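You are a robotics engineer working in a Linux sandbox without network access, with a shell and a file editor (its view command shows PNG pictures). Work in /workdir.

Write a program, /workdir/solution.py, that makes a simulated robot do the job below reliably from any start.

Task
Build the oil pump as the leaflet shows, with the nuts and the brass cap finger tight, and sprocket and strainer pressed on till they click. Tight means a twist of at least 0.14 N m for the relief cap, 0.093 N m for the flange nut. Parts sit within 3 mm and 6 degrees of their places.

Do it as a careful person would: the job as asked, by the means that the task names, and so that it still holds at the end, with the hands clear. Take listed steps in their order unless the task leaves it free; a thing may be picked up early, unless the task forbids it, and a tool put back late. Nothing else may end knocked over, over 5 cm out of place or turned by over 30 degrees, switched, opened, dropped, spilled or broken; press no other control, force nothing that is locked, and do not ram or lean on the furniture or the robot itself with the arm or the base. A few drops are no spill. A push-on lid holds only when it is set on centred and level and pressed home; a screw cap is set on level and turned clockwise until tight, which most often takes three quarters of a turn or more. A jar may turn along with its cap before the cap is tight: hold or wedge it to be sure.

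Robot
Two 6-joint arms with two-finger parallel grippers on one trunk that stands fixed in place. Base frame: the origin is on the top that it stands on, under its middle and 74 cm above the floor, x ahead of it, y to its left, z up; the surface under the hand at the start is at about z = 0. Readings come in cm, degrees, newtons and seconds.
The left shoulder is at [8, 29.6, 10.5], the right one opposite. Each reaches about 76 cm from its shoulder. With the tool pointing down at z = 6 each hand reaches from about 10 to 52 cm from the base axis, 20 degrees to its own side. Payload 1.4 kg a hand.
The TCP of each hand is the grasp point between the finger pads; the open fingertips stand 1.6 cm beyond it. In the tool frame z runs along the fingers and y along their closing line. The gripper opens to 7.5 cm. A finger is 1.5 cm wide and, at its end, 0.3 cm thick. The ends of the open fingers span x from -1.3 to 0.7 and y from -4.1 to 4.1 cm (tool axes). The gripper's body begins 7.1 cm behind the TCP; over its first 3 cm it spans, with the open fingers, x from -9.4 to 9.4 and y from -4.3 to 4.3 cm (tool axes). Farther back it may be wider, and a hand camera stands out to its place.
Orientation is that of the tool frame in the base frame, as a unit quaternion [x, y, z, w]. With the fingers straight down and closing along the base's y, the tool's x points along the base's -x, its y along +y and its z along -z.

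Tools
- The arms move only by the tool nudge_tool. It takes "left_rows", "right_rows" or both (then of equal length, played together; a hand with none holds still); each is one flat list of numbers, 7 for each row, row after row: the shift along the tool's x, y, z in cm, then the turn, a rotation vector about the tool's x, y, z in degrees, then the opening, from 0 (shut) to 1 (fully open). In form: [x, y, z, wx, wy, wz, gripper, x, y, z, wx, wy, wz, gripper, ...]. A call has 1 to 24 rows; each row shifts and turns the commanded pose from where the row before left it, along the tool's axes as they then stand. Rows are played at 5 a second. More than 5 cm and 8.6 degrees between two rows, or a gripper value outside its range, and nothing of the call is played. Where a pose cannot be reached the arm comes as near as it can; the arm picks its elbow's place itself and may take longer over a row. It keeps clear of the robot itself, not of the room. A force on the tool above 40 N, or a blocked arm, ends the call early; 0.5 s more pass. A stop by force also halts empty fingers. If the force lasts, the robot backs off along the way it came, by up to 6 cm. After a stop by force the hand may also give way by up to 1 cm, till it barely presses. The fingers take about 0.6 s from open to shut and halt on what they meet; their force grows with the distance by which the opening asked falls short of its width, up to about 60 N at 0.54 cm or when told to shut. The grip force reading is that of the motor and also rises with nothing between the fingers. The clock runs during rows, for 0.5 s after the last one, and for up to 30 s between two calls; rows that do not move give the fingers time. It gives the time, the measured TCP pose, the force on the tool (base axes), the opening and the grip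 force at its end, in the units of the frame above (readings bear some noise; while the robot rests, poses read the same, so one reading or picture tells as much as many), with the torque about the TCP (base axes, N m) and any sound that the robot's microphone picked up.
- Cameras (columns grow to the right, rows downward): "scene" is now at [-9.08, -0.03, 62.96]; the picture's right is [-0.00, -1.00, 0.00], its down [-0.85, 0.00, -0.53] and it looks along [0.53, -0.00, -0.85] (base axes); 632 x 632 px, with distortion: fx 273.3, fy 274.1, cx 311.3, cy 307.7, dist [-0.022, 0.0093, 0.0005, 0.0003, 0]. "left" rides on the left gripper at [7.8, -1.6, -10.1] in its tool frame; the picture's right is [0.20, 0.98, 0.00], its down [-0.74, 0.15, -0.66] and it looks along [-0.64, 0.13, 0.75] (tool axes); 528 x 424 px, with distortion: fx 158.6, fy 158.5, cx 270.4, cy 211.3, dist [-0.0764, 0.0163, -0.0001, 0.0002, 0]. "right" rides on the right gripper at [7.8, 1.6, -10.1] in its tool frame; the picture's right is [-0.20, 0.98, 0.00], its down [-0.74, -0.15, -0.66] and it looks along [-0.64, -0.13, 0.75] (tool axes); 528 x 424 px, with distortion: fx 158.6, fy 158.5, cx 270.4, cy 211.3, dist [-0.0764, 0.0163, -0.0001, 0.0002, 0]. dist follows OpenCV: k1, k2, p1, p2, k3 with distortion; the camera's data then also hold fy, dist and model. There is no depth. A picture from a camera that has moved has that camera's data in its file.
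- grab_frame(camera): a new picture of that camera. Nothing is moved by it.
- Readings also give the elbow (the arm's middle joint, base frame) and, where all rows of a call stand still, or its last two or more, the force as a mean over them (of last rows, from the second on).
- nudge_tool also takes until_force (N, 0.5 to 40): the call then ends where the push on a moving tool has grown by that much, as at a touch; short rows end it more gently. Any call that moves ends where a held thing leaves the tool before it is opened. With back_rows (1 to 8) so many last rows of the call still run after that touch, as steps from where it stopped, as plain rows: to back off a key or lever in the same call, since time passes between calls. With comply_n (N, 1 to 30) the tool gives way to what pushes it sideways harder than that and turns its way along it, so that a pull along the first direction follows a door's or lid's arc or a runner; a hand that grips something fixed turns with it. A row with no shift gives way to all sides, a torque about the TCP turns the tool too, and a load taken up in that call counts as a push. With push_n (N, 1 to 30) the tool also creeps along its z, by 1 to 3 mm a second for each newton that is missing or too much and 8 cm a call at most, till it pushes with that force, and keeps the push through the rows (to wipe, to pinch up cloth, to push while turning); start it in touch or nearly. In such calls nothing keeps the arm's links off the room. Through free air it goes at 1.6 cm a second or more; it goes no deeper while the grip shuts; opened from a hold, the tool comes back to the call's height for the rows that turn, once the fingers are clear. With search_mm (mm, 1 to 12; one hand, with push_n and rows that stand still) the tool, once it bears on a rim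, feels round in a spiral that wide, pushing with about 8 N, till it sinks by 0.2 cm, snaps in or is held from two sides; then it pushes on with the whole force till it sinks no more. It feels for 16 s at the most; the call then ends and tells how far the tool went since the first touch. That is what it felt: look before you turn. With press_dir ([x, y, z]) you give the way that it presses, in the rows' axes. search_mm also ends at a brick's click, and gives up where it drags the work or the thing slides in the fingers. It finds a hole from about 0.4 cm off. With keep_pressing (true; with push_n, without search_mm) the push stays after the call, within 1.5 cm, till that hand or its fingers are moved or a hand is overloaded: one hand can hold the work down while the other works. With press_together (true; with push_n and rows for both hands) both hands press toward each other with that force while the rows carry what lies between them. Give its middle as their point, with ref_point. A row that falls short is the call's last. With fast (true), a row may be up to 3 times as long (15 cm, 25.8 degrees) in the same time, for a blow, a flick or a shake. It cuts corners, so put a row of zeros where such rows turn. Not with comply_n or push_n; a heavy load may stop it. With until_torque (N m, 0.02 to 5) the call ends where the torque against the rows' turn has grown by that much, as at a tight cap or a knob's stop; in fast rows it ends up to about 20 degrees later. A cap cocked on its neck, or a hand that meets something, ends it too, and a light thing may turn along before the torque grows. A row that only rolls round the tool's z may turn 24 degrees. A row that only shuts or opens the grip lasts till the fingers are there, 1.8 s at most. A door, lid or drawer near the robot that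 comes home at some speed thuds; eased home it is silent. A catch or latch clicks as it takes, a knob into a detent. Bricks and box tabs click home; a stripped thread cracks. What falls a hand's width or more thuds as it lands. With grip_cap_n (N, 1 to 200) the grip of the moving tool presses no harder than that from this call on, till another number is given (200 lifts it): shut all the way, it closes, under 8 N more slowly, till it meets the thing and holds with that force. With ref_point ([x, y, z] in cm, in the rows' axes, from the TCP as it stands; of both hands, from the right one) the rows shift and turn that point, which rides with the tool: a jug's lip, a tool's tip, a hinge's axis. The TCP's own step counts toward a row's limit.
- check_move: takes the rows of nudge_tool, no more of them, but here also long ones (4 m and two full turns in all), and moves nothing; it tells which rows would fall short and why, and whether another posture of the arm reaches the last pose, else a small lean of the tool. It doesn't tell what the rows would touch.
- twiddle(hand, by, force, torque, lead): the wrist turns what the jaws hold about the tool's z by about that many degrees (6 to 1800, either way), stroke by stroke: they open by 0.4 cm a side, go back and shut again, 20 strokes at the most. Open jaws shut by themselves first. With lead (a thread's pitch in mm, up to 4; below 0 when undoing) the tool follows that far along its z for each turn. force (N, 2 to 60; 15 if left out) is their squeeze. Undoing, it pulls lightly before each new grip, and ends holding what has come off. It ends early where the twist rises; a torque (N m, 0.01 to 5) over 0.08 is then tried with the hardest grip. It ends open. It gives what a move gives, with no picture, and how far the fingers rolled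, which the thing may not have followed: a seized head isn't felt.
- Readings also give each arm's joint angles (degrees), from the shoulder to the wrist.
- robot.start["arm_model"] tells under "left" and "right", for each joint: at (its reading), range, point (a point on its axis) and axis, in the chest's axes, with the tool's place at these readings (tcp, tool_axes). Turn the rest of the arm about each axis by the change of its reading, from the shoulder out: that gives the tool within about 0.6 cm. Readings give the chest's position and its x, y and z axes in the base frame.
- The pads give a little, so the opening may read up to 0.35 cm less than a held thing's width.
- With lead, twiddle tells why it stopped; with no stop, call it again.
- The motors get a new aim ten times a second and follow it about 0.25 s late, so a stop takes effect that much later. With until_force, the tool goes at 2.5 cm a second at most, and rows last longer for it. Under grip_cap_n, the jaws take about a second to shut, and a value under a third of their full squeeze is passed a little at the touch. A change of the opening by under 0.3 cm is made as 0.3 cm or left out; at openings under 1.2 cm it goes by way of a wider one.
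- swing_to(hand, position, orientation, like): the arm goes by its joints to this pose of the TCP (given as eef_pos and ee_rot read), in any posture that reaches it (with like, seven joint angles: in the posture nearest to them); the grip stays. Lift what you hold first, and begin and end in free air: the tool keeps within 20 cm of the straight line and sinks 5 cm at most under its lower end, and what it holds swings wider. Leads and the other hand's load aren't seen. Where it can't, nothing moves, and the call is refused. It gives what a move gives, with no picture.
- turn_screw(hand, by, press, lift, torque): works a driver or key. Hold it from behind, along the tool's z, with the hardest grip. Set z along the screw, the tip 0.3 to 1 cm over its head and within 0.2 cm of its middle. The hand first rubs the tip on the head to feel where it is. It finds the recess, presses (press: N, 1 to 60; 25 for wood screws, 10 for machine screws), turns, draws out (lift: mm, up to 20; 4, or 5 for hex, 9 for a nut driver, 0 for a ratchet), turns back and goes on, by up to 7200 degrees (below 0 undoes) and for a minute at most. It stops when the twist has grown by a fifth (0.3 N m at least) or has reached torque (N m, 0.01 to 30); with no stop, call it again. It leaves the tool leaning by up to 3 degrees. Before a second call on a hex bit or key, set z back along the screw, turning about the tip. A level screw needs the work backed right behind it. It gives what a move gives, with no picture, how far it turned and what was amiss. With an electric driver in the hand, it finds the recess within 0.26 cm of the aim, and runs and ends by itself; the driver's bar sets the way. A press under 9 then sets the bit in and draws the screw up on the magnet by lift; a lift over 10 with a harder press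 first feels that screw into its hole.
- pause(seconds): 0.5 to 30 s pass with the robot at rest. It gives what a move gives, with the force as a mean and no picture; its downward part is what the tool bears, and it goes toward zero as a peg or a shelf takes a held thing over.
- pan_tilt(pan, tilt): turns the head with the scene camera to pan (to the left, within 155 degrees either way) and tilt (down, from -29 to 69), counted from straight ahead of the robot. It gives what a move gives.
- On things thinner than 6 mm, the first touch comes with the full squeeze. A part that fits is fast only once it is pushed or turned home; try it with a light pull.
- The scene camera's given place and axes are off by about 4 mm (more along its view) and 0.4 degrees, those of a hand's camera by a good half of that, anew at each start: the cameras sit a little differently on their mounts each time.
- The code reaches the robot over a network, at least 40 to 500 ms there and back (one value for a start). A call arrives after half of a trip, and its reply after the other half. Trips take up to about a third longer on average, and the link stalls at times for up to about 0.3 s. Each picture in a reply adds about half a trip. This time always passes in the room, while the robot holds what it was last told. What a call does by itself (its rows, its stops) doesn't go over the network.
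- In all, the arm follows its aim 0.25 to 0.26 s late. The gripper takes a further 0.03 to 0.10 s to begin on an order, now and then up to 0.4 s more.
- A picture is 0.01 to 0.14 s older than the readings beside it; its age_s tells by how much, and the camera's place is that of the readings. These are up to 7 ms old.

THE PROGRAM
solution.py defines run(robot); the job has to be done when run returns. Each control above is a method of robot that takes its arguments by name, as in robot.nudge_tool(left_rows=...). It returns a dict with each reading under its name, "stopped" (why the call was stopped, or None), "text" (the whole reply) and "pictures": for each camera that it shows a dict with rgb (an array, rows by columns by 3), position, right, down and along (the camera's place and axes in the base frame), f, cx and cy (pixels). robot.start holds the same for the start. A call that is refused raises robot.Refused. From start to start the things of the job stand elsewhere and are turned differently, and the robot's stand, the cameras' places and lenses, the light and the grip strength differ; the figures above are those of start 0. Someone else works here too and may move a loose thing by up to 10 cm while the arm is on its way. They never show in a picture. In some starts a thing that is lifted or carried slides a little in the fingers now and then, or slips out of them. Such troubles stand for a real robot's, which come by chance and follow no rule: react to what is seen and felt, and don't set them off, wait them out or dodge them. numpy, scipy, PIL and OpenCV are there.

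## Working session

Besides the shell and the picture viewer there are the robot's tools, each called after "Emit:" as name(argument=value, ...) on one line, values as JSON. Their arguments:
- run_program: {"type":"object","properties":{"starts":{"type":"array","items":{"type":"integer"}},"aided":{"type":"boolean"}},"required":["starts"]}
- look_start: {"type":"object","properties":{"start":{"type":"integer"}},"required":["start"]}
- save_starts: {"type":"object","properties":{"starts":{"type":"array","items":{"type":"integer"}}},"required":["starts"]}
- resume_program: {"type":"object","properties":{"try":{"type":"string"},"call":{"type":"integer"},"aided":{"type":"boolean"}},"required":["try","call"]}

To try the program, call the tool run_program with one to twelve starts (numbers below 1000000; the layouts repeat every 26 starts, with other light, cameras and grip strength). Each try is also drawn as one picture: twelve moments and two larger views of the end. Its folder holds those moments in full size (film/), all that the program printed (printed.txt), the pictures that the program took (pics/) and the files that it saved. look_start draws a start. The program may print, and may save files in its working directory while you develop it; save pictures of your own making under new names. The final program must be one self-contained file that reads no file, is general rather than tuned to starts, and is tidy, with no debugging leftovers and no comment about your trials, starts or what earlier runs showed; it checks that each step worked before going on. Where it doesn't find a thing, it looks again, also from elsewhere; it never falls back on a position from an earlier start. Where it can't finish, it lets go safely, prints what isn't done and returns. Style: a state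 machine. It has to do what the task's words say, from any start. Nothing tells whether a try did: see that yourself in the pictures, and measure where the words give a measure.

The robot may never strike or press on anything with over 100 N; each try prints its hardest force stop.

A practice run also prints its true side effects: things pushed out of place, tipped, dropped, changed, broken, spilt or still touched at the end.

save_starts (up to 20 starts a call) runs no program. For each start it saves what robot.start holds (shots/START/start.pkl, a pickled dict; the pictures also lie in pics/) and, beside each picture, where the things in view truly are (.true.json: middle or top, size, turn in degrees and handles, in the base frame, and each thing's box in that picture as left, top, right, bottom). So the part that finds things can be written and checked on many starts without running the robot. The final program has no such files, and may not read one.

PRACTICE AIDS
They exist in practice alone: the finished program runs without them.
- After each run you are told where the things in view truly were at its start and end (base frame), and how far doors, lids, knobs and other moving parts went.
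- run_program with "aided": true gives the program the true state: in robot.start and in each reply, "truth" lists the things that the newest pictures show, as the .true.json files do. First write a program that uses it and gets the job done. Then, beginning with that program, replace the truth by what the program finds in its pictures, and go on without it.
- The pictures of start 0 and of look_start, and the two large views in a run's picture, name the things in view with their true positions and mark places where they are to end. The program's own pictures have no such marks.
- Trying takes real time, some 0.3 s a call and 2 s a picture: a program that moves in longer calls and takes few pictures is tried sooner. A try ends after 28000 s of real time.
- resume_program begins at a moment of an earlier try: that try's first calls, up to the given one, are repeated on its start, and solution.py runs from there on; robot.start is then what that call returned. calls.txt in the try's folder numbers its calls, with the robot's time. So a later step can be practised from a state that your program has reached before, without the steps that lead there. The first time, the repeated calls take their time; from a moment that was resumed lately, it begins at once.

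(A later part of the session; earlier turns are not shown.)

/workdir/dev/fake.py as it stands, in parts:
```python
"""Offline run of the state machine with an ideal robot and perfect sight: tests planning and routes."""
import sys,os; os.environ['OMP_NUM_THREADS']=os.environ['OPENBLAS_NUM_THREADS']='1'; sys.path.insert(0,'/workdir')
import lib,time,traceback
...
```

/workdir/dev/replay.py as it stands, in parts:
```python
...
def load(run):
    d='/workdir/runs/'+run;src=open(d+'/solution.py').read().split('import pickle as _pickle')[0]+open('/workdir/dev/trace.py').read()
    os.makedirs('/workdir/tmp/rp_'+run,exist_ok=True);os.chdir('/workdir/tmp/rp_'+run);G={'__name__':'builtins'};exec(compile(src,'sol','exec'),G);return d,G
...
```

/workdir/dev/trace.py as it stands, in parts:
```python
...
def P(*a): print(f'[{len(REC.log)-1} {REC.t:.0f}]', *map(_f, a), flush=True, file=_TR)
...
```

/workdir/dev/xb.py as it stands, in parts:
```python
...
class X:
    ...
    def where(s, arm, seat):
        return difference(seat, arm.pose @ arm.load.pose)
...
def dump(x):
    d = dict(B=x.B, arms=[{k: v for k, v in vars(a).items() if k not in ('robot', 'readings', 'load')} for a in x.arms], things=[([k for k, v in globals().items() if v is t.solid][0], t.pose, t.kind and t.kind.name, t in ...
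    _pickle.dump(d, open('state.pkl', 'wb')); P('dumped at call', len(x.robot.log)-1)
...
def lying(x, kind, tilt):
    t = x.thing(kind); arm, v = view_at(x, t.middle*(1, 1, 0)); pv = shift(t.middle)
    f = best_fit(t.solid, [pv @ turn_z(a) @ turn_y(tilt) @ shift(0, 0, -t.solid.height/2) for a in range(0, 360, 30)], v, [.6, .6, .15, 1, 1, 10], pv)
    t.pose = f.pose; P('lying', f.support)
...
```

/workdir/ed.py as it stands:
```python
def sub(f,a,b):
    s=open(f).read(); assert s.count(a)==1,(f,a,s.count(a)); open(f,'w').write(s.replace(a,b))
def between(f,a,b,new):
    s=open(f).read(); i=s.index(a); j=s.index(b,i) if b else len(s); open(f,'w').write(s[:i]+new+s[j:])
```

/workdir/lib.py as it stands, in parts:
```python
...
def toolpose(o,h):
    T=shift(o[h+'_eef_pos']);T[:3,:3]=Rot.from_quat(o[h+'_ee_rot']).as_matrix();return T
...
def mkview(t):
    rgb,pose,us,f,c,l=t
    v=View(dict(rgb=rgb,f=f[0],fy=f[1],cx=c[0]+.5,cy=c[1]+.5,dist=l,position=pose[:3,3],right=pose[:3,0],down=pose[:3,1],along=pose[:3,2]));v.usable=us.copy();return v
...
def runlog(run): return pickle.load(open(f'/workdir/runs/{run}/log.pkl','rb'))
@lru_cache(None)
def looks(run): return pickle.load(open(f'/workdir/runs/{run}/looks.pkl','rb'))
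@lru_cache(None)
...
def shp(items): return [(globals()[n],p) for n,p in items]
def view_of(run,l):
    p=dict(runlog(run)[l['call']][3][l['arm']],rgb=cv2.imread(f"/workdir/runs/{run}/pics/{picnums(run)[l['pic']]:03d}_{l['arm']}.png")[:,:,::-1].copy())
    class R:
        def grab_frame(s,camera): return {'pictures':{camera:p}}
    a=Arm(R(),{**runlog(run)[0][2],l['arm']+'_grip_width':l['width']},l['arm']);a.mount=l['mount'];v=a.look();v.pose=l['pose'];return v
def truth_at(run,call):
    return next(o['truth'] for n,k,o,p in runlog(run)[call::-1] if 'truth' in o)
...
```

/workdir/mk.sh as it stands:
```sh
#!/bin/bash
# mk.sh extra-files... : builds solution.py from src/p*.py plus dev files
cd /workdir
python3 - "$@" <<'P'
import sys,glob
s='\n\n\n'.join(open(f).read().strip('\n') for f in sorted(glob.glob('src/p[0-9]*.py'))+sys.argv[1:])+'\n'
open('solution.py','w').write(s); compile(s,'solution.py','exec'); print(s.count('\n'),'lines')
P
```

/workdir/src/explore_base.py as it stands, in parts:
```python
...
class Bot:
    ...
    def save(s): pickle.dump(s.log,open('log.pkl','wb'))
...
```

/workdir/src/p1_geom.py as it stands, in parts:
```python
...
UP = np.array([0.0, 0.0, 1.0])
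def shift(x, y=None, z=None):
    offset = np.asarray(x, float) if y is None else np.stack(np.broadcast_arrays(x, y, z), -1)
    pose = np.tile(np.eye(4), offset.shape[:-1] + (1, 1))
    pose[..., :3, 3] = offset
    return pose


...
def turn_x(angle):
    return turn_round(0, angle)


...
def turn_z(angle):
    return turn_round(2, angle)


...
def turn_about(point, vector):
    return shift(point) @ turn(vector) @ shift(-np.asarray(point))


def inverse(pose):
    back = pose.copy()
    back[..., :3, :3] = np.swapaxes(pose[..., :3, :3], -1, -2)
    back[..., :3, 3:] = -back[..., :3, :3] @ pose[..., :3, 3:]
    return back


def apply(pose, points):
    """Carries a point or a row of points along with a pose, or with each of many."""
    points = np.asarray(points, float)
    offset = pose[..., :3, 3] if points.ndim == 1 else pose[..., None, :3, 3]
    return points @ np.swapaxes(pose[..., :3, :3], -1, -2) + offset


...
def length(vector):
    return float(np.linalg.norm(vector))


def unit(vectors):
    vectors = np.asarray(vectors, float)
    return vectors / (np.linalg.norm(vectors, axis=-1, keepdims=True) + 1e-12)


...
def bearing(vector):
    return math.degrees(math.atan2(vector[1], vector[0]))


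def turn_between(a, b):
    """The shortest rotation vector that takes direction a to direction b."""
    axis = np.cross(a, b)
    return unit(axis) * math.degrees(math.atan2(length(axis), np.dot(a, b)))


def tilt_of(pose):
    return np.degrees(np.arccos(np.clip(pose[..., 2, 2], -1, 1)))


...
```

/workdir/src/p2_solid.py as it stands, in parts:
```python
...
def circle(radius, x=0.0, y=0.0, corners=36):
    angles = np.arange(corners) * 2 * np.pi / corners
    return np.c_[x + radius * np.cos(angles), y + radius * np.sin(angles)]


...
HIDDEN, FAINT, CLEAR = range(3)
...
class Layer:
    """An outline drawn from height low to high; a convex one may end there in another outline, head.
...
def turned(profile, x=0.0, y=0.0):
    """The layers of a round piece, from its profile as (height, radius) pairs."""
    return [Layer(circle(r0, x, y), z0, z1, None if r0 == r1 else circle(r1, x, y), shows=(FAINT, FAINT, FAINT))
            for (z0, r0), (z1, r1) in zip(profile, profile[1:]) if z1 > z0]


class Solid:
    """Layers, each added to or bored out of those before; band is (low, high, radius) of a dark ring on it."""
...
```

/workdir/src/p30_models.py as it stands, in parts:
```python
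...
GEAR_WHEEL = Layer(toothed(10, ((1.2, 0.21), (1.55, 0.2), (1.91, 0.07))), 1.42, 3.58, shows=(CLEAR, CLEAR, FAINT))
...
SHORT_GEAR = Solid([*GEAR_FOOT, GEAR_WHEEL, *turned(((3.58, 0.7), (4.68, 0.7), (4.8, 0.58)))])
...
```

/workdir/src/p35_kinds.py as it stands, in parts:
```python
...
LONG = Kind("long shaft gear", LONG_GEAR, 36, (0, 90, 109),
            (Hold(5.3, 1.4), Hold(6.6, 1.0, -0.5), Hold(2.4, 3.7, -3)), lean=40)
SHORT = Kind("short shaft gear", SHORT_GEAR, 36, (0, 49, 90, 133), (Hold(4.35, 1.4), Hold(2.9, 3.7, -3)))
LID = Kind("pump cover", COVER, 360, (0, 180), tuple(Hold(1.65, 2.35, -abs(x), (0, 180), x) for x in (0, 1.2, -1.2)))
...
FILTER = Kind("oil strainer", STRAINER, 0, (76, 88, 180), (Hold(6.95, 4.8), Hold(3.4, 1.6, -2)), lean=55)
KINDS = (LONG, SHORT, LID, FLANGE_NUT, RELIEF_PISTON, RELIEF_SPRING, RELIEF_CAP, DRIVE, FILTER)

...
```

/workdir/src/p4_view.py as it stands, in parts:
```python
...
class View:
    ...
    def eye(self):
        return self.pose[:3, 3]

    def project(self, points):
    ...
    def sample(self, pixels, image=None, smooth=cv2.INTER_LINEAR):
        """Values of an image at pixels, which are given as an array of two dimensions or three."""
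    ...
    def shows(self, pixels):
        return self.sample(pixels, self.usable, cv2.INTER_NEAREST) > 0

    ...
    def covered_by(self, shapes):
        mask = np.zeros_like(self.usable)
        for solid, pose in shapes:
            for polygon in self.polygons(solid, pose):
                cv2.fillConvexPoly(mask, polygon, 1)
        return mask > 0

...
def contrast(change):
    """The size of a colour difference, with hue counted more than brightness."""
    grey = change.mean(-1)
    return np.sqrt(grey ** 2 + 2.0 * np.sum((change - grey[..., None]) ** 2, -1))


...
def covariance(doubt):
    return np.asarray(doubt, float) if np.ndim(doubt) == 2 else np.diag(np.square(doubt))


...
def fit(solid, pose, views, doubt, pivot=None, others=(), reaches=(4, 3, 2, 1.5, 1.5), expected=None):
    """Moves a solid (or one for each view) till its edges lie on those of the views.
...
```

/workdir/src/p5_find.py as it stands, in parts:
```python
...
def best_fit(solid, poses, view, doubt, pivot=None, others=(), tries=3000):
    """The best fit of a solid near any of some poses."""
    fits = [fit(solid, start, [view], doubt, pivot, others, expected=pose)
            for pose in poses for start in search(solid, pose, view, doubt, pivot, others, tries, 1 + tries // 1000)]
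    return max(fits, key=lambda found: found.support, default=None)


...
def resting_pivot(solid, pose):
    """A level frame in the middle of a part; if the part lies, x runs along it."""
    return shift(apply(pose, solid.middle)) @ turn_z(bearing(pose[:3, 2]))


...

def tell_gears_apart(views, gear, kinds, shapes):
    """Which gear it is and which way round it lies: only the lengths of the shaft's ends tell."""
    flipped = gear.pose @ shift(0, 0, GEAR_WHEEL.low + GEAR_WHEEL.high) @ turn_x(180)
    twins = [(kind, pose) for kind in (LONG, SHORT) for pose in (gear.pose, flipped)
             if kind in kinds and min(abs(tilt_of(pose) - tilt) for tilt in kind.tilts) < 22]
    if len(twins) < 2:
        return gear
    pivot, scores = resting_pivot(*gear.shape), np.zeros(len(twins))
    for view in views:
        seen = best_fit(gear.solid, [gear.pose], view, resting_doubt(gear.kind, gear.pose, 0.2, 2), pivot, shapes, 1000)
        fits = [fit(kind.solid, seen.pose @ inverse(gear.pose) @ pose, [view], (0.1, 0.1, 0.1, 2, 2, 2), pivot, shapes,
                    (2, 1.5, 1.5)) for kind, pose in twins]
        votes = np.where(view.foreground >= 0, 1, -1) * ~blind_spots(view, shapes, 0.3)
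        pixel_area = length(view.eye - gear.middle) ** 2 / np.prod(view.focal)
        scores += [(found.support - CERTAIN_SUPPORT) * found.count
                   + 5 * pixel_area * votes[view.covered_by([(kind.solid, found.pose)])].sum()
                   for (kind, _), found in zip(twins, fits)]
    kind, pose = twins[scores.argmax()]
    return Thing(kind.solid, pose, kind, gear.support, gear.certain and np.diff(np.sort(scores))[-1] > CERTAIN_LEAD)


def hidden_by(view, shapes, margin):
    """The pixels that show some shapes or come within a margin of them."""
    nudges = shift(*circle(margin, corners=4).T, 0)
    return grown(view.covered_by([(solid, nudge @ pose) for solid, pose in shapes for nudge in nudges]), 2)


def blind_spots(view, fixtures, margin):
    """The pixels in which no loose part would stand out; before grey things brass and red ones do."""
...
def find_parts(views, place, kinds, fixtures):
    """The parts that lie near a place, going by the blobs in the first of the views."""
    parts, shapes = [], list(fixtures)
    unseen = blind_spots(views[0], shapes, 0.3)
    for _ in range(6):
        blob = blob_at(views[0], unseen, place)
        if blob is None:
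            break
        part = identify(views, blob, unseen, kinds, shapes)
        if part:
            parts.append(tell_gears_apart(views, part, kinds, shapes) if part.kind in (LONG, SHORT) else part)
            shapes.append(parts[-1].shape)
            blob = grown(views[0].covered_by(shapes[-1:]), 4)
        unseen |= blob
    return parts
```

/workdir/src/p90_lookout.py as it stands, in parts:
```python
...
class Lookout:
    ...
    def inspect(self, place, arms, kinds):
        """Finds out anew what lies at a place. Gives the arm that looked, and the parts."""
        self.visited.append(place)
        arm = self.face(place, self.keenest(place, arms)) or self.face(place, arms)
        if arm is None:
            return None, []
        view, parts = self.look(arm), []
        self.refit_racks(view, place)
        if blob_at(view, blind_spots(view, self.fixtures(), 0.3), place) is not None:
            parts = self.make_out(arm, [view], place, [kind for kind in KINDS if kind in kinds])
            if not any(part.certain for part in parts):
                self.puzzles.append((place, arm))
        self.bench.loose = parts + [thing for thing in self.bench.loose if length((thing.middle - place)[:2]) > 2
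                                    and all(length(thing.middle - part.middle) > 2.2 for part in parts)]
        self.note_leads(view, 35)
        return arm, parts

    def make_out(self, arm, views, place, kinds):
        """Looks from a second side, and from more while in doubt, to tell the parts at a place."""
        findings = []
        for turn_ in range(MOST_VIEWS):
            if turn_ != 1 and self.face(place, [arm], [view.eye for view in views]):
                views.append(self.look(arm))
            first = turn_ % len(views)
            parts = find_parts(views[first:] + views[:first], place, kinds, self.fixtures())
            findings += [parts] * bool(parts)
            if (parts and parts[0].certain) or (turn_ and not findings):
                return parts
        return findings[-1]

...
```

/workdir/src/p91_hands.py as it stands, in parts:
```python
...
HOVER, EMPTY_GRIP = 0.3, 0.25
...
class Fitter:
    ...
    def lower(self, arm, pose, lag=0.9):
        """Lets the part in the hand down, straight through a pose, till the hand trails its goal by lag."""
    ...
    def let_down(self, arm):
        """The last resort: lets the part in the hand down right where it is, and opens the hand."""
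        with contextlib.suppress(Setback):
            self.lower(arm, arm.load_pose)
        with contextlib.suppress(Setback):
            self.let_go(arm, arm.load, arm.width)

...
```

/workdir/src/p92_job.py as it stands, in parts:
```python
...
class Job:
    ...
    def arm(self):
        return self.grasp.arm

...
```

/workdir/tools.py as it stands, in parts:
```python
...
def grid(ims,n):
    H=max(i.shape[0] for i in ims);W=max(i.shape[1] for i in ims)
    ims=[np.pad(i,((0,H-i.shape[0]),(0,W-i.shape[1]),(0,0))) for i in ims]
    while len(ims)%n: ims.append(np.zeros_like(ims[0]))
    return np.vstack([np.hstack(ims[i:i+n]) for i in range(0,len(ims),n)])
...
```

```bash
cd /workdir && for s in 7 12 16 35; do echo "-- $s"; W=200 ./tr 033_start$s 0 999 'bear ' | tail -6; done; python3 - <<'E'
from lib import *
for s in (12,35,7,16):
    L=runlog(f'033_start{s}'); print('--',s)
    for i in range(len(L)-12,len(L)):
        n,k,o,p=L[i]
        h='left' if 'left_rows' in k or k.get('hand')=='left' or k.get('camera')=='left' else 'right'
        t=[(t['centre'],t['yaw'],t['tilt']) for t in o.get('truth',[]) if t['name']=='short shaft gear']
        if h+'_eef_pos' in o: print(i,n,h,o[h+'_eef_pos'],o[h+'_grip_width'],o[h+'_contact_force'],np.round(toolpose(o,h)[:3,2],2),t)
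E
```

```text
-- 7
210 lowered [.03,.03,.29] -> [.2,-.22,.01,-.91,-1.15,.58] [-.5,.7,4.1,-.02]
230 inspect [19,-23] right [(short ,[19.14,-23.57,1.83],99,.44)]
230 LAID False False 157.63 158.65 (T,[19.3,-23,1.8],71,90)
244 took [.78,.78,.78,.78,.76] 3.6 slip [.02,0,-.05]
246 STOP stopped in row 8 (left hand): the held thing left the tool; the commanded pose is now the measured one
262 END 237.45 52.81
-- 12
208 took [.58,.59,.59,.54,.58] 1.29 slip [-.07,-0,.06]
212 inhand [.41,.58,.58] 1.29 [.22,-.01,.08,-.09,-.36,-.65]
223 lowered [-.01,.04,.28] -> [.11,.08,-.1,.17,-.79,-.08] [3.3,1.2,5.5,.02]
243 inspect [35,-32] right [(short ,[34.98,-32.17,1.81],91,.58)]
243 LAID False False 49.12 49.08 (T,[35.8,-32.2,1.8],-41,90)
255 END 241.92 46.86
-- 16
152 bearings False [0,0] [0,0,0,0,0,0]
152 inspect [55,-39] right [(nut,[56.01,-39.6,.53],0,.66)]
171 took [.74,.74,.74,.74,.69] 1.29 slip [-.07,0,.09]
173 STOP stopped in row 17 (right hand): the held thing left the tool; the commanded pose is now the measured one
182 lowered [0,0,0] -> [.04,.3,-3.02,1.21,-.56,.06] [-1.4,-.4,.8,0]
184 END 147.4 25.23
-- 35
122 inspect [16,-17] left [(nut,[16.63,-17.01,.53],0,.76)]
132 inspect [34,-19] right [(cap,[34.04,-18.85,1.42],0,.75)]
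140 bearings False [0,0] [0,0,0,0,0,0]
140 inspect [53,-23] right [(spring,[53.97,-22.31,1.3],0,.81)]
148 inspect [51,-38] right [(piston,[50.86,-37.78,2.1],0,.54)]
160 END 141.42 27.06
-- 12
245 nudge_tool right [34.09, -33.51, 11.54] 3.2 [-0.1, 0.4, 0.1] [ 0.05 -0.23 -0.97] [([35.8, -32.2, 1.8], -41.0, 90)]
247 nudge_tool right [37.68, -30.51, 5.56] 3.2 [-0.6, 0.3, 0.6] [-0.13 -0.06 -0.99] [([35.8, -32.2, 1.8], -41.0, 90)]
248 swing_to right [37.59, -30.57, 5.55] 3.2 [-5.5, -0.4, -1.6] [-0.14 -0.06 -0.99] [([35.8, -32.2, 1.8], -41.0, 90)]
250 nudge_tool right [37.32, -30.67, 3.32] 3.2 [1.0, 0.6, 1.2] [-0.13 -0.06 -0.99] [([35.8, -32.2, 1.8], -41.0, 90)]
252 nudge_tool right [37.15, -30.8, 2.16] 3.2 [1.1, 0.3, 1.0] [-0.14 -0.06 -0.99] [([35.8, -32.2, 1.8], -41.0, 90)]
253 nudge_tool right [37.09, -30.87, 2.03] 3.2 [-0.6, 1.7, 1.4] [-0.14 -0.06 -0.99] [([35.8, -32.2, 1.8], -41.0, 90)]
254 nudge_tool right [37.07, -30.92, 1.87] 3.2 [4.2, 1.8, 0.1] [-0.16 -0.06 -0.99] [([35.8, -32.3, 1.8], -40.0, 90)]
255 nudge_tool right [37.16, -30.96, 1.79] 0.0 [0.6, 1.2, 0.2] [-0.15 -0.06 -0.99] [([34.5, -33.4, 1.8], -66.0, 90)]
-- 35
150 nudge_tool right [32.46, -29.99, 33.66] 7.49 [0.9, -1.0, 3.3] [ 0.9  -0.   -0.43] [([25.7, 4.1, 2.4], 139.0, 0)]
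151 nudge_tool left [32.4, 30.03, 33.74] 3.24 [-0.6, -1.2, 0.1] [ 0.91  0.   -0.42] [([25.7, 4.1, 2.4], 139.0, 0)]
153 nudge_tool left [23.05, 7.88, 6.31] 3.24 [0.1, -1.2, 2.2] [ 0.53 -0.67 -0.53] [([25.7, 4.1, 2.4], 139.0, 0)]
154 swing_to left [23.16, 7.84, 6.11] 3.24 [-0.7, -0.9, -0.2] [ 0.53 -0.66 -0.53] [([25.7, 4.1, 2.4], 139.0, 0)]
156 nudge_tool left [24.68, 6.23, 4.63] 3.24 [-1.5, 1.9, -0.5] [ 0.52 -0.67 -0.53] [([25.7, 4.1, 2.4], 139.0, 0)]
158 nudge_tool left [25.47, 5.2, 4.24] 3.24 [-2.0, 2.3, 0.9] [ 0.5  -0.69 -0.52] [([25.8, 3.8, 2.5], 139.0, 8)]
159 nudge_tool left [25.64, 5.3, 4.26] 3.24 [-1.0, -1.2, -0.3] [ 0.5  -0.69 -0.53] [([25.9, 3.8, 2.5], 139.0, 9)]
160 nudge_tool left [25.81, 5.13, 4.6] 0.0 [0.3, -0.5, 0.2] [ 0.5  -0.69 -0.52] [([27.7, 1.1, 1.8], 22.0, 90)]
-- 7
251 nudge_tool left [23.96, -9.34, 6.15] 0.0 [0.3, -3.1, 1.5] [ 0.15 -0.52 -0.84] [([21.1, -8.7, 1.8], -103.0, 90)]
252 nudge_tool left [23.92, -9.31, 5.67] 0.0 [1.2, -0.5, 0.8] [ 0.15 -0.52 -0.84] [([21.1, -8.7, 1.8], -103.0, 90)]
253 nudge_tool left [23.9, -9.31, 5.15] 0.0 [0.1, -0.9, 0.9] [ 0.15 -0.52 -0.84] [([21.1, -8.7, 1.8], -103.0, 90)]
254 nudge_tool left [23.88, -9.39, 4.7] 0.0 [0.4, -0.2, 1.1] [ 0.15 -0.52 -0.84] [([21.1, -8.7, 1.8], -103.0, 90)]
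255 nudge_tool left [23.92, -9.3, 4.15] 0.0 [0.9, -0.3, 2.0] [ 0.15 -0.52 -0.84] [([21.1, -8.7, 1.8], -103.0, 90)]
256 nudge_tool left [23.84, -9.29, 3.77] 0.0 [0.1, -0.1, 1.0] [ 0.15 -0.52 -0.84] [([21.1, -8.7, 1.8], -103.0, 90)]
257 nudge_tool left [23.84, -9.35, 3.28] 0.0 [0.3, -0.3, 0.4] [ 0.15 -0.52 -0.84] [([21.1, -8.7, 1.8], -103.0, 90)]
258 nudge_tool left [23.89, -9.39, 2.97] 0.0 [0.0, 0.0, 0.3] [ 0.15 -0.52 -0.84] [([21.1, -8.7, 1.8], -103.0, 90)]
259 nudge_tool left [24.01, -9.49, 2.74] 0.0 [0.3, -0.6, 0.3] [ 0.16 -0.53 -0.84] [([21.1, -8.7, 1.8], -103.0, 90)]
260 nudge_tool left [24.08, -9.71, 2.38] 0.0 [-1.0, -0.4, 0.6] [ 0.16 -0.53 -0.83] [([21.1, -8.7, 1.8], -103.0, 90)]
261 nudge_tool left [24.03, -9.71, 2.38] 1.19 [0.3, 0.0, 0.4] [ 0.16 -0.53 -0.83] [([21.1, -8.7, 1.8], -98.0, 90)]
262 nudge_tool left [23.23, -7.67, 4.53] 1.19 [1.0, -3.1, -1.1] [ 0.16 -0.51 -0.84] [([20.7, -8.3, 1.8], -87.0, 90)]
-- 16
173 nudge_tool right [31.58, 19.05, 3.48] 0.0 [0.5, -0.4, 1.0] [ 0.71  0.57 -0.42] [([32.7, 22.4, 1.8], 83.0, 90)]
174 nudge_tool right [31.57, 19.09, 3.25] 0.0 [0.2, 0.8, 0.2] [ 0.71  0.58 -0.41] [([32.7, 22.4, 1.8], 83.0, 90)]
175 nudge_tool right [31.52, 19.15, 2.85] 0.0 [-0.1, 0.4, 1.0] [ 0.7   0.58 -0.41] [([32.7, 22.4, 1.8], 83.0, 90)]
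176 nudge_tool right [31.51, 19.08, 2.39] 0.0 [-0.6, -0.6, 0.4] [ 0.7   0.58 -0.41] [([32.7, 22.4, 1.8], 83.0, 90)]
177 nudge_tool right [31.62, 19.07, 1.96] 0.0 [0.1, 2.8, 0.9] [ 0.71  0.57 -0.41] [([32.7, 22.4, 1.8], 83.0, 90)]
178 nudge_tool right [31.62, 19.12, 1.55] 0.0 [0.3, -0.2, 1.2] [ 0.71  0.58 -0.41] [([32.7, 22.4, 1.8], 83.0, 90)]
179 nudge_tool right [31.53, 19.18, 1.14] 0.0 [1.1, -0.2, 1.1] [ 0.71  0.58 -0.41] [([32.7, 22.4, 1.8], 83.0, 90)]
180 nudge_tool right [31.57, 19.16, 0.63] 0.0 [0.6, 0.4, 1.3] [ 0.71  0.58 -0.41] [([32.7, 22.4, 1.8], 83.0, 90)]
181 nudge_tool right [31.51, 19.24, 0.43] 0.0 [-1.2, -2.5, 3.3] [ 0.71  0.58 -0.41] [([32.7, 22.4, 1.8], 83.0, 90)]
182 nudge_tool right [31.6, 19.37, 0.4] 0.0 [-1.4, -0.4, 0.8] [ 0.71  0.58 -0.4 ] [([32.7, 22.4, 1.8], 83.0, 90)]
183 nudge_tool right [31.59, 19.62, 0.73] 0.61 [0.5, 0.0, 0.8] [ 0.71  0.59 -0.39] [([33.8, 24.5, 1.9], 41.0, 90)]
184 nudge_tool right [29.11, 17.19, 0.82] 0.61 [1.1, 2.0, -1.8] [ 0.7   0.58 -0.4 ] [([34.0, 24.6, 1.8], 41.0, 90)]
```

```bash
cd /workdir && cat > dev/ends2.py <<'E'
import sys,os; os.environ['OMP_NUM_THREADS']=os.environ['OPENBLAS_NUM_THREADS']='1'; sys.path.insert(0,'/workdir')
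from lib import *
cv2.setNumThreads(1)
def cases():
    out=[]
    for d in sorted(glob.glob('runs/*/pics')):
        run=d.split('/')[1]
        if not os.path.exists(f'runs/{run}/looks.pkl') or not glob.glob(d+'/*.png'): continue
        L=looks(run)
        for i,l in enumerate(L):
            if l['by'][-1] not in('inspect','make_out','take'): continue
            t=[t for t in truth_at(run,l['call']) if t['name']=='short shaft gear' and 80<t['tilt']<100 and length(np.subtract(t['centre'],l['pose'][:3,3]))<25]
            if not t: continue
            t=t[0]
            ax=apply(turn_z(t['yaw']+90),(1,0,0))
            cand=[p for x in L[i+1:i+8]+[l] for s,p in shp(x['loose']) if s is SHORT_GEAR and length(apply(p,s.middle)-t['centre'])<2.2 and abs(p[:3,2]@ax)>.95 and x['by'][-1]=='take']
            if not cand: continue
            v=view_of(run,l)
            if length(v.project(apply(cand[0],SHORT_GEAR.middle))-v.centre)>190: continue
            out.append(dict(run=run,call=l['call'],by=l['by'][-1],view=(v.rgb,v.pose,v.usable,v.focal,v.centre,v.lens),pose=cand[0],dot=cand[0][:3,2]@ax,key=(run,tuple(t['centre'])),fixed=l['fixed']))
    return out
C=cases(); pickle.dump(C,open('tmp/lying.pkl','wb'))
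for k in dict.fromkeys(c['key'] for c in C): print(k,[(c['call'],round(c['dot'])) for c in C if c['key']==k])
E
python3 dev/ends2.py
```

```text
('032_start114', (35.8, 22.2, 1.8)) [(220, 1), (224, 1), (230, 1), (232, 1)]
('032_start143', (18.5, 45.7, 1.8)) [(278, -1), (282, -1), (286, -1), (293, -1), (297, -1), (303, -1), (305, -1)]
('033_start12', (27.2, -29.9, 1.8)) [(182, 1), (186, 1), (190, 1), (194, 1), (200, 1), (202, 1)]
('033_start12', (35.8, -32.2, 1.8)) [(231, 1), (235, 1), (239, 1), (243, 1), (249, 1), (251, 1)]
('033_start5', (35.2, 27.1, 1.8)) [(181, -1), (185, -1), (189, -1), (196, -1), (198, -1)]
('033_start5', (28.4, -21.5, 1.8)) [(228, -1), (232, -1), (236, -1), (243, -1), (245, -1)]
('033_start5', (27.3, -24.1, 1.8)) [(278, 1), (282, 1), (288, 1), (290, 1)]
('033_start5', (27.6, 2.9, 1.8)) [(319, 1), (323, 1), (327, 1), (331, 1), (337, 1), (339, 1)]
('033_start5', (31.8, 24.1, 1.8)) [(362, 1), (366, 1), (370, 1), (374, 1), (380, 1), (382, 1)]
('033_start5', (19.3, 20.4, 1.8)) [(408, 1), (412, 1), (419, 1), (421, 1)]
('033_start59', (20.5, -17.8, 1.8)) [(188, 1), (192, 1), (196, 1), (200, 1), (206, 1), (208, 1)]
('033_start59', (33.0, 3.0, 1.8)) [(237, 1), (241, 1), (245, 1), (252, 1), (254, 1)]
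('033_start59', (27.0, -24.5, 1.8)) [(281, 1), (285, 1), (292, 1), (294, 1)]
('033_start59', (18.6, -23.5, 1.8)) [(320, 1), (324, 1), (328, 1), (332, 1), (338, 1), (340, 1)]
('033_start59', (26.2, -8.4, 1.8)) [(368, 1), (372, 1), (376, 1), (382, 1), (384, 1)]
('033_start59', (20.9, -18.9, 1.8)) [(413, 1), (417, 1), (421, 1), (425, 1), (431, 1), (433, 1)]
('033_start7', (54.1, -19.1, 1.8)) [(190, 1), (192, 1)]
('033_start7', (19.3, -23.0, 1.8)) [(218, 1), (222, 1), (226, 1), (230, 1), (237, 1), (239, 1)]
('033_start8', (23.9, 25.3, 1.8)) [(188, 1), (192, 1), (196, 1), (200, 1), (207, 1), (209, 1)]
('033_start8', (28.2, -24.5, 1.8)) [(239, -1), (243, -1), (247, -1), (251, -1), (257, -1), (259, -1)]
('033_start8', (30.8, -25.3, 1.8)) [(286, 1), (290, 1), (294, 1), (300, 1), (302, 1)]
('033_start8', (30.0, -21.5, 1.8)) [(326, 1), (330, 1), (334, 1), (338, 1), (344, 1), (346, 1)]
('033_start8', (23.6, 17.0, 1.8)) [(378, 1), (382, 1), (388, 1), (390, 1)]
('033_start8', (36.1, -26.0, 1.8)) [(417, 1), (421, 1), (427, 1), (429, 1)]
('033_start9', (19.0, 18.2, 1.8)) [(193, 1), (197, 1), (201, 1), (205, 1), (211, 1), (213, 1)]
('033_start9', (29.9, 15.7, 1.8)) [(238, 1), (242, 1), (246, 1), (252, 1), (254, 1)]
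('033_start9', (20.7, 16.9, 1.8)) [(277, 1), (281, 1), (288, 1), (290, 1)]
('033_start9', (29.4, -29.9, 1.8)) [(316, -1), (320, -1), (324, -1), (328, -1), (334, -1), (336, -1)]
('033_start9', (23.5, -22.3, 1.8)) [(362, -1), (366, -1), (370, -1), (374, -1), (381, -1), (383, -1)]
('033_start9', (18.4, 14.0, 1.8)) [(407, 1), (411, 1), (415, 1), (422, 1), (424, 1)]
```

```bash
cd /workdir && cat > dev/ends3.py <<'E'
import sys,os; os.environ['OMP_NUM_THREADS']=os.environ['OPENBLAS_NUM_THREADS']='1'; sys.path.insert(0,'/workdir')
from lib import *
cv2.setNumThreads(1)
C=pickle.load(open('tmp/lying.pkl','rb'))
FLIP=shift(0,0,5)@turn_x(180)
EVEN=Solid([*turned(((0.1,0.7),(1.42,0.7))),GEAR_WHEEL,*turned(((3.58,0.7),(4.9,0.7)))])
WHEEL=Solid([Layer(circle(.7),0.1,4.9,shows=(HIDDEN,HIDDEN,FAINT)),GEAR_WHEEL])
def one(c):
    v=mkview(c['view']); pose=c['pose']@FLIP if '143' in c['run'] else c['pose']
    pose=turn_about(apply(pose,(0,0,2.5)),turn_between(pose[:3,2],unit(pose[:3,2]*(1,1,0))))@pose
    pivot=resting_pivot(WHEEL,pose)
    f=best_fit(WHEEL,[pose],v,covariance((.3,.3,.12,3,1.5,3)),pivot,shp(c['fixed']),1500)
    return f
from multiprocessing import Pool
F=Pool(2).map(one,C)
pickle.dump([(f.pose,f.support) for f in F],open('tmp/lying_fit.pkl','wb'))
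E
time python3 dev/ends3.py; cat > dev/ends4.py <<'E'
import sys,os; sys.path.insert(0,'/workdir')
from lib import *
C=pickle.load(open('tmp/lying.pkl','rb')); F=pickle.load(open('tmp/lying_fit.pkl','rb'))
def profiles(v,pose,span=50):
    wheel=pose@shift(0,0,2.5); eye=apply(inverse(wheel),v.eye)
    ang=bearing(eye)+np.linspace(-span,span,13); h=np.arange(1.5,3.2,.02)
    out=[]
    for sign in (-1,1):
        pts=apply(wheel@turn_z(ang),np.c_[np.full(len(h),.68),0*h,sign*h])
        out.append(v.sample(v.project(pts),smooth=cv2.INTER_CUBIC))
    return h,np.array(out),math.degrees(math.asin(eye[2]/length(eye))),length(eye)
if __name__=='__main__':
    rows={};ims=[]
    for c,(pose,sup) in zip(C,F):
        v=mkview(c['view']); h,P,ob,dist=profiles(v,pose)
        ch=contrast(np.gradient(P,axis=2)).mean(1); ok=(h>1.95)&(h<2.75)
        pk=h[ok][ch[:,ok].argmax(1)]
        rows.setdefault(c['key'],[]).append((round(ob),pk[0]-pk[1],sup))
        ims.append((ob,np.hstack([P[0][:,::-1],P[1]])))
    for k,r in rows.items(): print(k[0][4:],' '.join(f'{o}:{d*100:.0f}' for o,d,s in r))
    ims=[np.clip(i,0,255).astype(np.uint8) for o,i in sorted(ims,key=lambda x:x[0])]
    save('tmp/prof.png',cv2.resize(grid([np.pad(i,((0,2),(0,4),(0,0))) for i in ims],4),None,fx=1.7,fy=1.7))
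E
python3 dev/ends4.py
```

```text
start114 24:30 2:28 1:24 3:22
start143 -2:10 27:18 15:10 28:10 14:16 -8:24 -5:10
start12 13:2 28:0 -7:4 13:6 -17:24 -20:14
start12 -20:14 3:6 -30:16 17:2 -16:18 -20:12
start5 35:20 18:16 24:26 -16:6 -20:10
start5 -34:14 -19:10 -22:4 73:-16 76:-42
start5 39:16 4:14 42:18 47:30
start5 -6:6 -24:10 15:14 -7:10 -19:14 -21:12
start5 -12:22 -26:8 10:20 -13:18 1:10 -4:4
start5 -19:14 -11:6 31:18 35:-8
start59 3:16 -14:10 22:14 3:16 59:20 63:42
start59 32:-2 12:2 31:-4 -51:30 -54:12
start59 -26:16 -2:8 -15:16 -19:6
start59 5:6 -10:22 27:-4 6:4 -14:12 -19:18
start59 22:28 30:-24 -1:20 -3:14 -4:8
start59 15:0 26:-6 -4:6 15:2 -24:12 -28:12
start7 -19:36 -20:36
start7 13:12 0:14 31:-24 14:10 66:26 64:30
start8 8:14 27:2 -9:6 -22:10 73:58 76:2
start8 27:18 6:14 25:18 26:20 -13:6 -16:10
start8 -33:20 -26:10 -14:12 -16:16 -19:12
start8 -14:28 9:18 -27:32 21:0 44:-10 48:16
start8 27:-4 0:16 43:6 48:-50
start8 2:6 -19:6 -1:14 -2:8
start9 -26:10 -21:12 -10:6 -26:36 -6:8 -11:6
start9 18:10 -4:18 29:14 -16:12 -19:12
start9 -26:6 -10:-2 -14:4 -19:16
start9 13:14 29:6 -7:10 13:12 -4:4 -7:10
start9 -28:36 -13:4 -21:10 -28:8 -5:6 -10:0
start9 -20:18 -24:16 -1:12 76:74 77:-62
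real	0m12.707s
user	0m22.506s
sys	0m1.659s
```

View /workdir/tmp/prof.png

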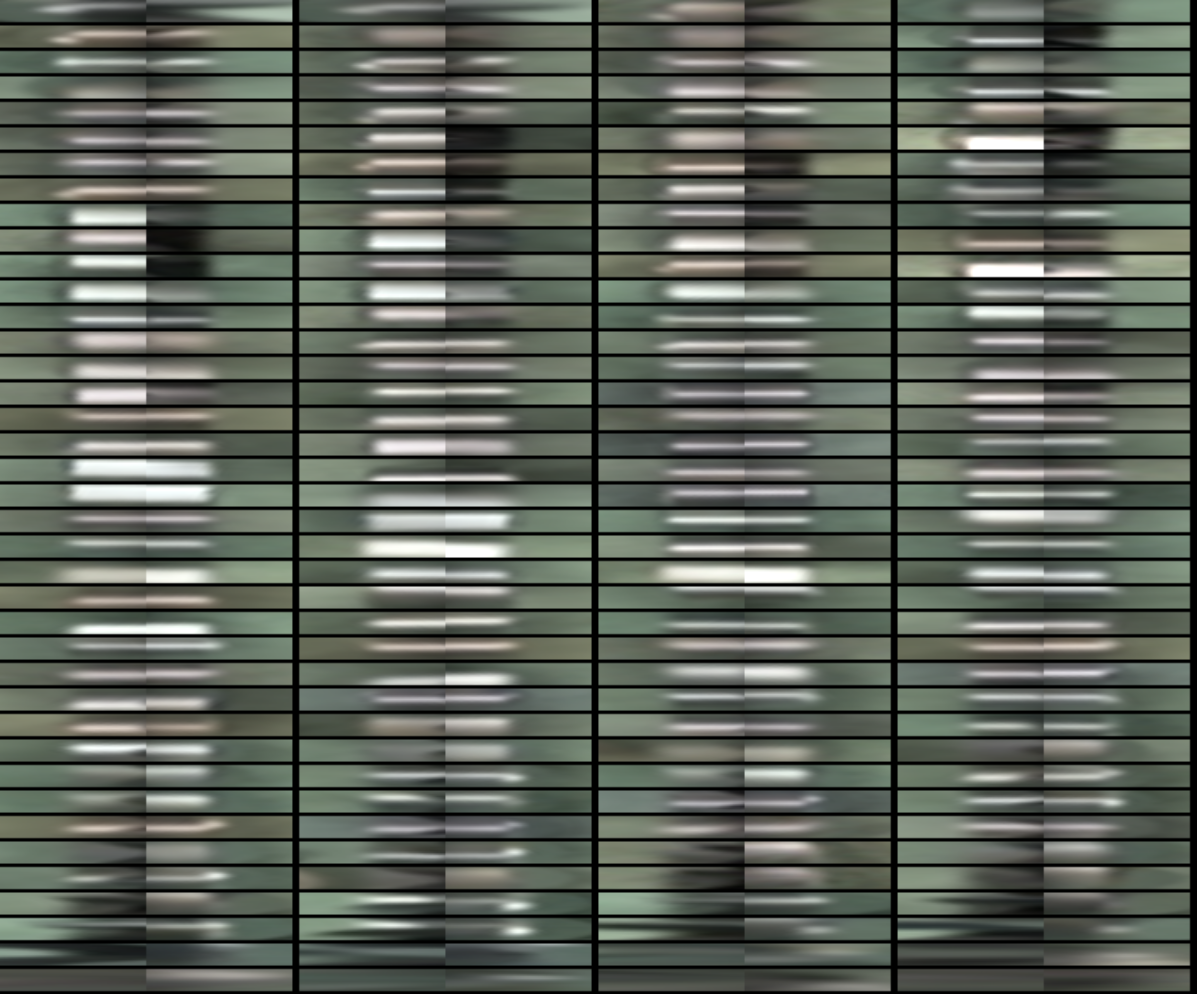

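```bash
cd /workdir && cat > dev/ends5.py <<'E'
import sys,os; os.environ['OMP_NUM_THREADS']=os.environ['OPENBLAS_NUM_THREADS']='1'; sys.path.insert(0,'/workdir'); sys.path.insert(0,'/workdir/dev')
from ends4 import *
cv2.setNumThreads(1)
FLIP=shift(0,0,5)@turn_x(180)
def one(k):
    c=C[k]; view=mkview(c['view']); pose,sup=F[k]; shapes=shp(c['fixed']); pivot=resting_pivot(SHORT_GEAR,pose); r={}
    fits=[fit(SHORT_GEAR,p,[view],(.1,.1,.1,2,2,2),pivot,shapes,(2,1.5,1.5)) for p in (pose,pose@FLIP)]
    votes = np.where(view.foreground >= 0, 1, -1) * ~blind_spots(view, shapes, 0.3)
    pa = length(view.eye - pose[:3,3]) ** 2 / np.prod(view.focal)
    e=[(f.support-.47)*f.count for f in fits]; s=[5*pa*votes[view.covered_by([(SHORT_GEAR,f.pose)])].sum() for f in fits]
    r['edge']=e[0]-e[1]; r['sil']=s[0]-s[1]; r['old']=r['edge']+r['sil']
    for nm,p in (('w',pose),('t',fits[0].pose),('f',fits[1].pose@FLIP)):
      for span in (35,50,70):
        h,P,ob,dist=profiles(view,p,span); ok=(h>1.95)&(h<2.75)
        for tn,Q in (('lin',P),('log',np.log(np.maximum(P,0)+20))):
            ch=contrast(np.gradient(Q,axis=2)).mean(1)[:,ok]
            pk=h[ok][ch.argmax(1)]; r[nm,span,tn,'max']=pk[0]-pk[1]
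            for pw in (2,4):
                pk=(ch**pw@h[ok])/(ch**pw).sum(1); r[nm,span,tn,pw]=pk[0]-pk[1]
    return ob,r
from multiprocessing import Pool
R=Pool(2).map(one,range(len(C))); ob=np.array([o for o,r in R]); pickle.dump(R,open('tmp/lying_R.pkl','wb'))
out=[]
for k in R[0][1]:
    x=np.array([r[k] for o,r in R]); out.append((k,[(round(x[m].mean()/x[m].std(),2),int((x[m]<0).sum()),round(x[m].mean(),2)) for m in (abs(ob)<12,(abs(ob)>=12)&(abs(ob)<22),(abs(ob)>=22)&(abs(ob)<40))]))
print([m.sum() for m in (abs(ob)<12,(abs(ob)>=12)&(abs(ob)<22),(abs(ob)>=22)&(abs(ob)<40))])
for k,v in out[:3]+sorted(out[3:],key=lambda kv:-kv[1][0][0]-kv[1][1][0])[:10]+[kv for kv in out[3:] if kv[0][1:]==(70,'log',4)]: print(k,np.array(v).tolist())
E
python3 dev/ends5.py
```

```text
[np.int64(46), np.int64(53), np.int64(39)]
edge [[1.04, 5.0, 4.49], [1.19, 6.0, 5.98], [1.85, 1.0, 6.69]]
sil [[0.66, 8.0, 0.84], [0.21, 23.0, 0.27], [0.6, 10.0, 0.88]]
old [[1.1, 5.0, 5.33], [1.16, 7.0, 6.25], [2.06, 1.0, 7.56]]
('t', 70, 'lin', 2) [[1.83, 0.0, 0.1], [2.51, 0.0, 0.13], [1.45, 2.0, 0.1]]
('t', 50, 'lin', 2) [[1.82, 2.0, 0.1], [2.45, 0.0, 0.13], [1.39, 3.0, 0.11]]
('t', 70, 'lin', 4) [[1.8, 1.0, 0.11], [2.33, 0.0, 0.13], [1.34, 4.0, 0.11]]
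('t', 70, 'log', 2) [[1.93, 0.0, 0.11], [2.2, 0.0, 0.14], [0.97, 6.0, 0.1]]
('t', 35, 'lin', 2) [[1.73, 2.0, 0.11], [2.38, 0.0, 0.13], [1.3, 2.0, 0.11]]
('t', 70, 'log', 4) [[1.88, 0.0, 0.12], [2.23, 0.0, 0.15], [0.9, 8.0, 0.11]]
('w', 70, 'lin', 2) [[1.81, 2.0, 0.1], [2.28, 0.0, 0.12], [1.42, 2.0, 0.1]]
('w', 50, 'lin', 2) [[1.81, 2.0, 0.1], [2.24, 0.0, 0.13], [1.36, 3.0, 0.1]]
('t', 50, 'log', 2) [[1.9, 2.0, 0.11], [2.14, 0.0, 0.15], [1.02, 8.0, 0.1]]
('w', 70, 'log', 2) [[1.95, 0.0, 0.11], [2.03, 1.0, 0.14], [0.95, 9.0, 0.1]]
('w', 70, 'log', 4) [[1.9, 1.0, 0.12], [2.05, 0.0, 0.15], [0.88, 9.0, 0.1]]
('t', 70, 'log', 4) [[1.88, 0.0, 0.12], [2.23, 0.0, 0.15], [0.9, 8.0, 0.11]]
('f', 70, 'log', 4) [[1.61, 1.0, 0.1], [1.96, 4.0, 0.14], [0.85, 9.0, 0.1]]
```

```bash
cd /workdir && python3 - <<'E'
from ed import sub
sub('src/p5_find.py','''def tell_gears_apart(''','''def foot_excess(view, pose):
    """How much farther the shaft of a lying short gear seems to stand out at its foot than at its head, if it shows."""
    wheel = pose @ shift(0, 0, (GEAR_WHEEL.low + GEAR_WHEEL.high) / 2)
    eye = unit(apply(inverse(wheel), view.eye))
    if abs(eye[2]) > 0.6 or abs(tilt_of(pose) - 90) > 25:
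        return 0.0
    sides, heights, ends = wheel @ turn_z(bearing(eye) + np.linspace(-70, 70, 13)), np.arange(1.95, 2.75, 0.02), []
    for way in (-UP, UP):
        lines = view.project(apply(sides, np.outer(heights, way) + (0.68, 0, 0)))
        change = contrast(np.gradient(view.sample(lines, smooth=cv2.INTER_CUBIC), axis=1))
        ends.append(np.average(heights, weights=change.mean(0) ** 2 + 1e-9))
    return ends[0] - ends[1]


def tell_gears_apart(''')
sub('src/p5_find.py','''                   + 5 * pixel_area * votes[view.covered_by([(kind.solid, found.pose)])].sum()
''','''                   + 5 * pixel_area * votes[view.covered_by([(kind.solid, found.pose)])].sum()
                   + 100 * np.clip(foot_excess(view, found.pose), -0.2, 0) * (kind is SHORT)
''')
E
cat > dev/ends6.py <<'E'
import sys,os; os.environ['OMP_NUM_THREADS']=os.environ['OPENBLAS_NUM_THREADS']='1'; sys.path.insert(0,'/workdir'); sys.path.insert(0,'/workdir/dev')
import lib
from ends4 import *
cv2.setNumThreads(1)
FLIP=shift(0,0,5)@turn_x(180)
src=open('src/p5_find.py').read(); i=src.index('def tell_gears_apart'); j=src.index('def hidden_by')
exec(src[i:j].replace("    kind, pose = twins[scores.argmax()]","    global SC; SC=[(k,p,s) for (k,p),s in zip(twins,scores)]\n    kind, pose = twins[scores.argmax()]"),vars(lib))
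def one(key):
    ks=[k for k,c in enumerate(C) if c['key']==key and c['by']!='take']; out=[]
    for a,b in zip(ks,ks[1:]):
        true=F[a][0]; vs=[mkview(C[k]['view']) for k in (a,b)]; lib.SC=[]
        parts=find_parts(vs,apply(true,SHORT_GEAR.middle),[SHORT],shp(C[a]['fixed']))
        if not parts or not lib.SC: out.append(None); continue
        out.append((round(sum(s*np.sign(p[:3,2]@true[:3,2]) for k,p,s in lib.SC)),round(float(tilt_of(parts[0].pose))),round(parts[0].support,2)))
    return key[0],out
from multiprocessing import Pool
for r in Pool(2).map(one,list(dict.fromkeys(c['key'] for c in C)),1): print(*r)
E
python3 dev/ends6.py
```

```text
032_start114 [(57, 84, 0.51)]
032_start143 [(37, 90, 0.69), None, (22, 95, 0.47), None]
033_start12 [(16, 90, 0.57), (29, 88, 0.61), (23, 85, 0.54)]
033_start12 [(0, 94, 0.57), (37, 91, 0.6), (32, 92, 0.56)]
033_start5 [(30, 90, 0.64), (40, 90, 0.59)]
033_start5 [(37, 90, 0.53), (37, 89, 0.53)]
033_start5 [(37, 89, 0.7)]
033_start5 [(30, 90, 0.55), (30, 89, 0.51), (33, 90, 0.56)]
033_start5 [(43, 90, 0.57), (41, 89, 0.57), (31, 91, 0.53)]
033_start5 [(56, 90, 0.57)]
033_start59 [(36, 89, 0.64), (31, 90, 0.61), (36, 89, 0.62)]
033_start59 [(13, 89, 0.64), (-3, 82, 0.65)]
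033_start59 [(25, 94, 0.58)]
033_start59 [(3, 94, 0.57), (19, 88, 0.59), (19, 89, 0.63)]
033_start59 [(28, 89, 0.66), (11, 90, 0.7)]
033_start59 [(15, 90, 0.64), (17, 89, 0.67), (9, 89, 0.59)]
033_start7 []
033_start7 [(8, 94, 0.49), (13, 91, 0.51), (20, 89, 0.45)]
033_start8 [(-3, 86, 0.55), (18, 89, 0.52), (17, 89, 0.57)]
033_start8 [(5, 91, 0.58), (15, 95, 0.57), (29, 89, 0.56)]
033_start8 [(37, 91, 0.58), (37, 89, 0.53)]
033_start8 [(-4, 88, 0.56), (40, 91, 0.58), (24, 89, 0.58)]
033_start8 [(38, 88, 0.63)]
033_start8 [(38, 89, 0.61)]
033_start9 [(38, 90, 0.56), (20, 91, 0.52), (25, 88, 0.54)]
033_start9 [(30, 91, 0.6), (41, 89, 0.67)]
033_start9 [(37, 90, 0.52)]
033_start9 [(-7, 82, 0.43), (30, 88, 0.51), (42, 85, 0.48)]
033_start9 [(21, 89, 0.44), (33, 89, 0.45), (28, 89, 0.44)]
033_start9 [(51, 89, 0.56), (42, 90, 0.62)]
```

```bash
cd /workdir && python3 - <<'E'
from ed import sub
sub('src/p90_lookout.py','''            if (parts and parts[0].certain) or (turn_ and not findings):
''','''            telling = parts[:1] + [part for part in parts if part.kind in GEARS]
            if (parts and all(part.certain for part in telling)) or (turn_ and not findings):
''')
sub('src/p35_kinds.py','''KINDS = (LONG, SHORT, LID,''','''GEARS = (LONG, SHORT)
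KINDS = (*GEARS, LID,''')
sub('src/p5_find.py','for kind in (LONG, SHORT) for pose','for kind in GEARS for pose')
sub('src/p5_find.py','if part.kind in (LONG, SHORT) else','if part.kind in GEARS else')
sub('src/p91_hands.py','''        with contextlib.suppress(Setback):
            self.lower(arm, arm.load_pose)
''','''        with contextlib.suppress(Setback):
            if arm.width > EMPTY_GRIP:
                self.lower(arm, arm.load_pose)
''')
E
W=200 ./tr 032_start114 1010 1190 'bear |bearings' | head -60; W=200 ./tr 032_start114 225 300 'bear |bearings'
```

```text
1017 inhand [.41,.35,.42] .47 [-0,.01,0,-.04,-.02,-0]
1017 height 5.48 .49 5.42 (T,[38.3,-12.5,7.7],-24,6)
1021 inhand [.34,.43,.26] .47 [.01,-.01,-0,.02,.06,0]
1030 lowered [.04,.05,.22] -> [-.03,.11,-.28,.41,-.97,-.19] [.8,-.2,7.5,-.02]
1031 inhand [.43,.23,.44] .47 [0,-.01,-0,.04,.01,0]
1031 height 5.39 .33 5.29 (T,[39,-12.1,7.6],-24,6)
1042 inhand [.56,.48,.49] .47 [-.01,0,-0,-.01,-.06,-0]
1042 height 4.33 .11 4.24 (T,[38.9,-12.2,6.6],-24,5)
1052 inhand [.53,.53,.28] .47 [-.02,-0,-.01,0,-.1,-0]
1052 height 4.34 .18 4.23 (T,[38.9,-12.2,6.6],-24,6)
1056 inhand [.38,.43,.22] .47 [.03,-.01,0,.04,.16,0]
1067 lowered [-.02,-.05,.31] -> [.17,-.07,-1.3,.05,-.56,-.26] [3.1,.8,8.3,-.02]
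1068 inhand [.57,.3,.57] .47 [-.02,0,-.01,-.01,-.11,-0]
1068 height 4.37 .16 4.29 (T,[38.9,-12.2,6.6],-24,5)
1079 inhand [.59,.59,.3] .47 [-.01,0,-0,0,-.06,-0]
1079 height 4.34 .19 4.27 (T,[38.9,-12.2,6.6],-24,6)
1083 inhand [.46,.25,.46] .47 [.06,-.02,0,.08,.27,0]
1090 lowered [.02,.01,.24] -> [.06,.17,-1.29,.56,-.83,-.14] [1.7,.4,5.7,.03]
1091 inhand [.53,.3,.54] .47 [-.02,.01,-0,-.04,-.11,-0]
1091 height 4.34 .14 4.29 (T,[38.9,-12.3,6.6],-24,6)
1101 inhand [.53,.3,.29] .47 [-.01,.01,0,-.06,-.03,-0]
1101 height 4.35 .16 4.24 (T,[38.9,-12.3,6.6],-24,6)
1101 !!  the piston does not go in [set_in:2191]
1104 == SET_DOWN piston
1108 inhand [.37,.37,.31] .47 [.03,-0,.01,.01,.13,0]
1114 lowered [-.02,.01,.25] -> [.04,.02,-.21,.14,-.03,-.09] [.4,1.9,5.9,-.03]
1153 inspect [26,-1] right [(piston,[25.68,-.88,2.1],0,.38)]
1155 grasp right lean 7.5 w .6 2.4 merit 5.08 q [60,19,98,50,88,0] [29,22,88,58,90,14] to [39.78,-12.8,2.6]
1155 == TAKE piston
1167 took [.3,.27,.29,.29,.27] .47 slip [.05,0,-.08]
1167 == SET_IN piston
1170 inhand [.58,.58,.48] .47 [.01,-.02,-.01,.06,.02,-.01]
1177 inhand [.56,.44,.55] .47 [-.01,-.01,-.01,.04,-.02,-.01]
1186 lowered [-0,.02,.38] -> [.06,-.01,-2.56,.36,-.61,.15] [-1.3,-.1,4.6,0]
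1187 inhand [.62,.59,.62] .47 [.01,-.01,-0,.02,.04,-0]
1187 height 3.13 .05 3.01 (T,[39,-12.2,5.2],-41,1)
226 grasp right lean 60 w 1.4 3.2 merit -2.23 q [70,37,97,-5,95,-105] [57,-17,156,-24,83,-2] to [26,-1,0]
226 == TAKE short 
238 took [.58,.48,.58,.57,.52] 1.3 slip [.01,0,.01]
238 == SET_DOWN short 
241 inhand [.61,.62,.62] 1.3 [.11,-0,.02,-.03,.44,.63]
251 lowered [-.04,-.02,.24] -> [.3,.46,.17,1.74,-1.02,-.04] [-.8,-1,2.1,-.02]
266 inspect [26,-1] right [(short ,[26.11,-.83,2.4],0,.61)]
268 grasp right lean 7.5 w 1.4 3.2 merit 4.54 q [59,19,96,52,90,14] [36,29,79,59,89,4] to [39.81,-7.2,1.2]
268 == TAKE short 
279 STOP stopped in row 3 (right hand): the held thing left the tool; the commanded pose is now the measured one
279 !!  stopped in row 3 (right hand): the held thing left the tool; the commanded pose is now the measured one [take:2020,_mv:2600,move:1321,follow:1274,_play:1292]
295 inspect [26,-1] right [(short ,[25.88,-.85,2.4],0,.64)]
```

```bash
cd /workdir && ./mk.sh dev/trace.py
```

```text
2637 lines
```

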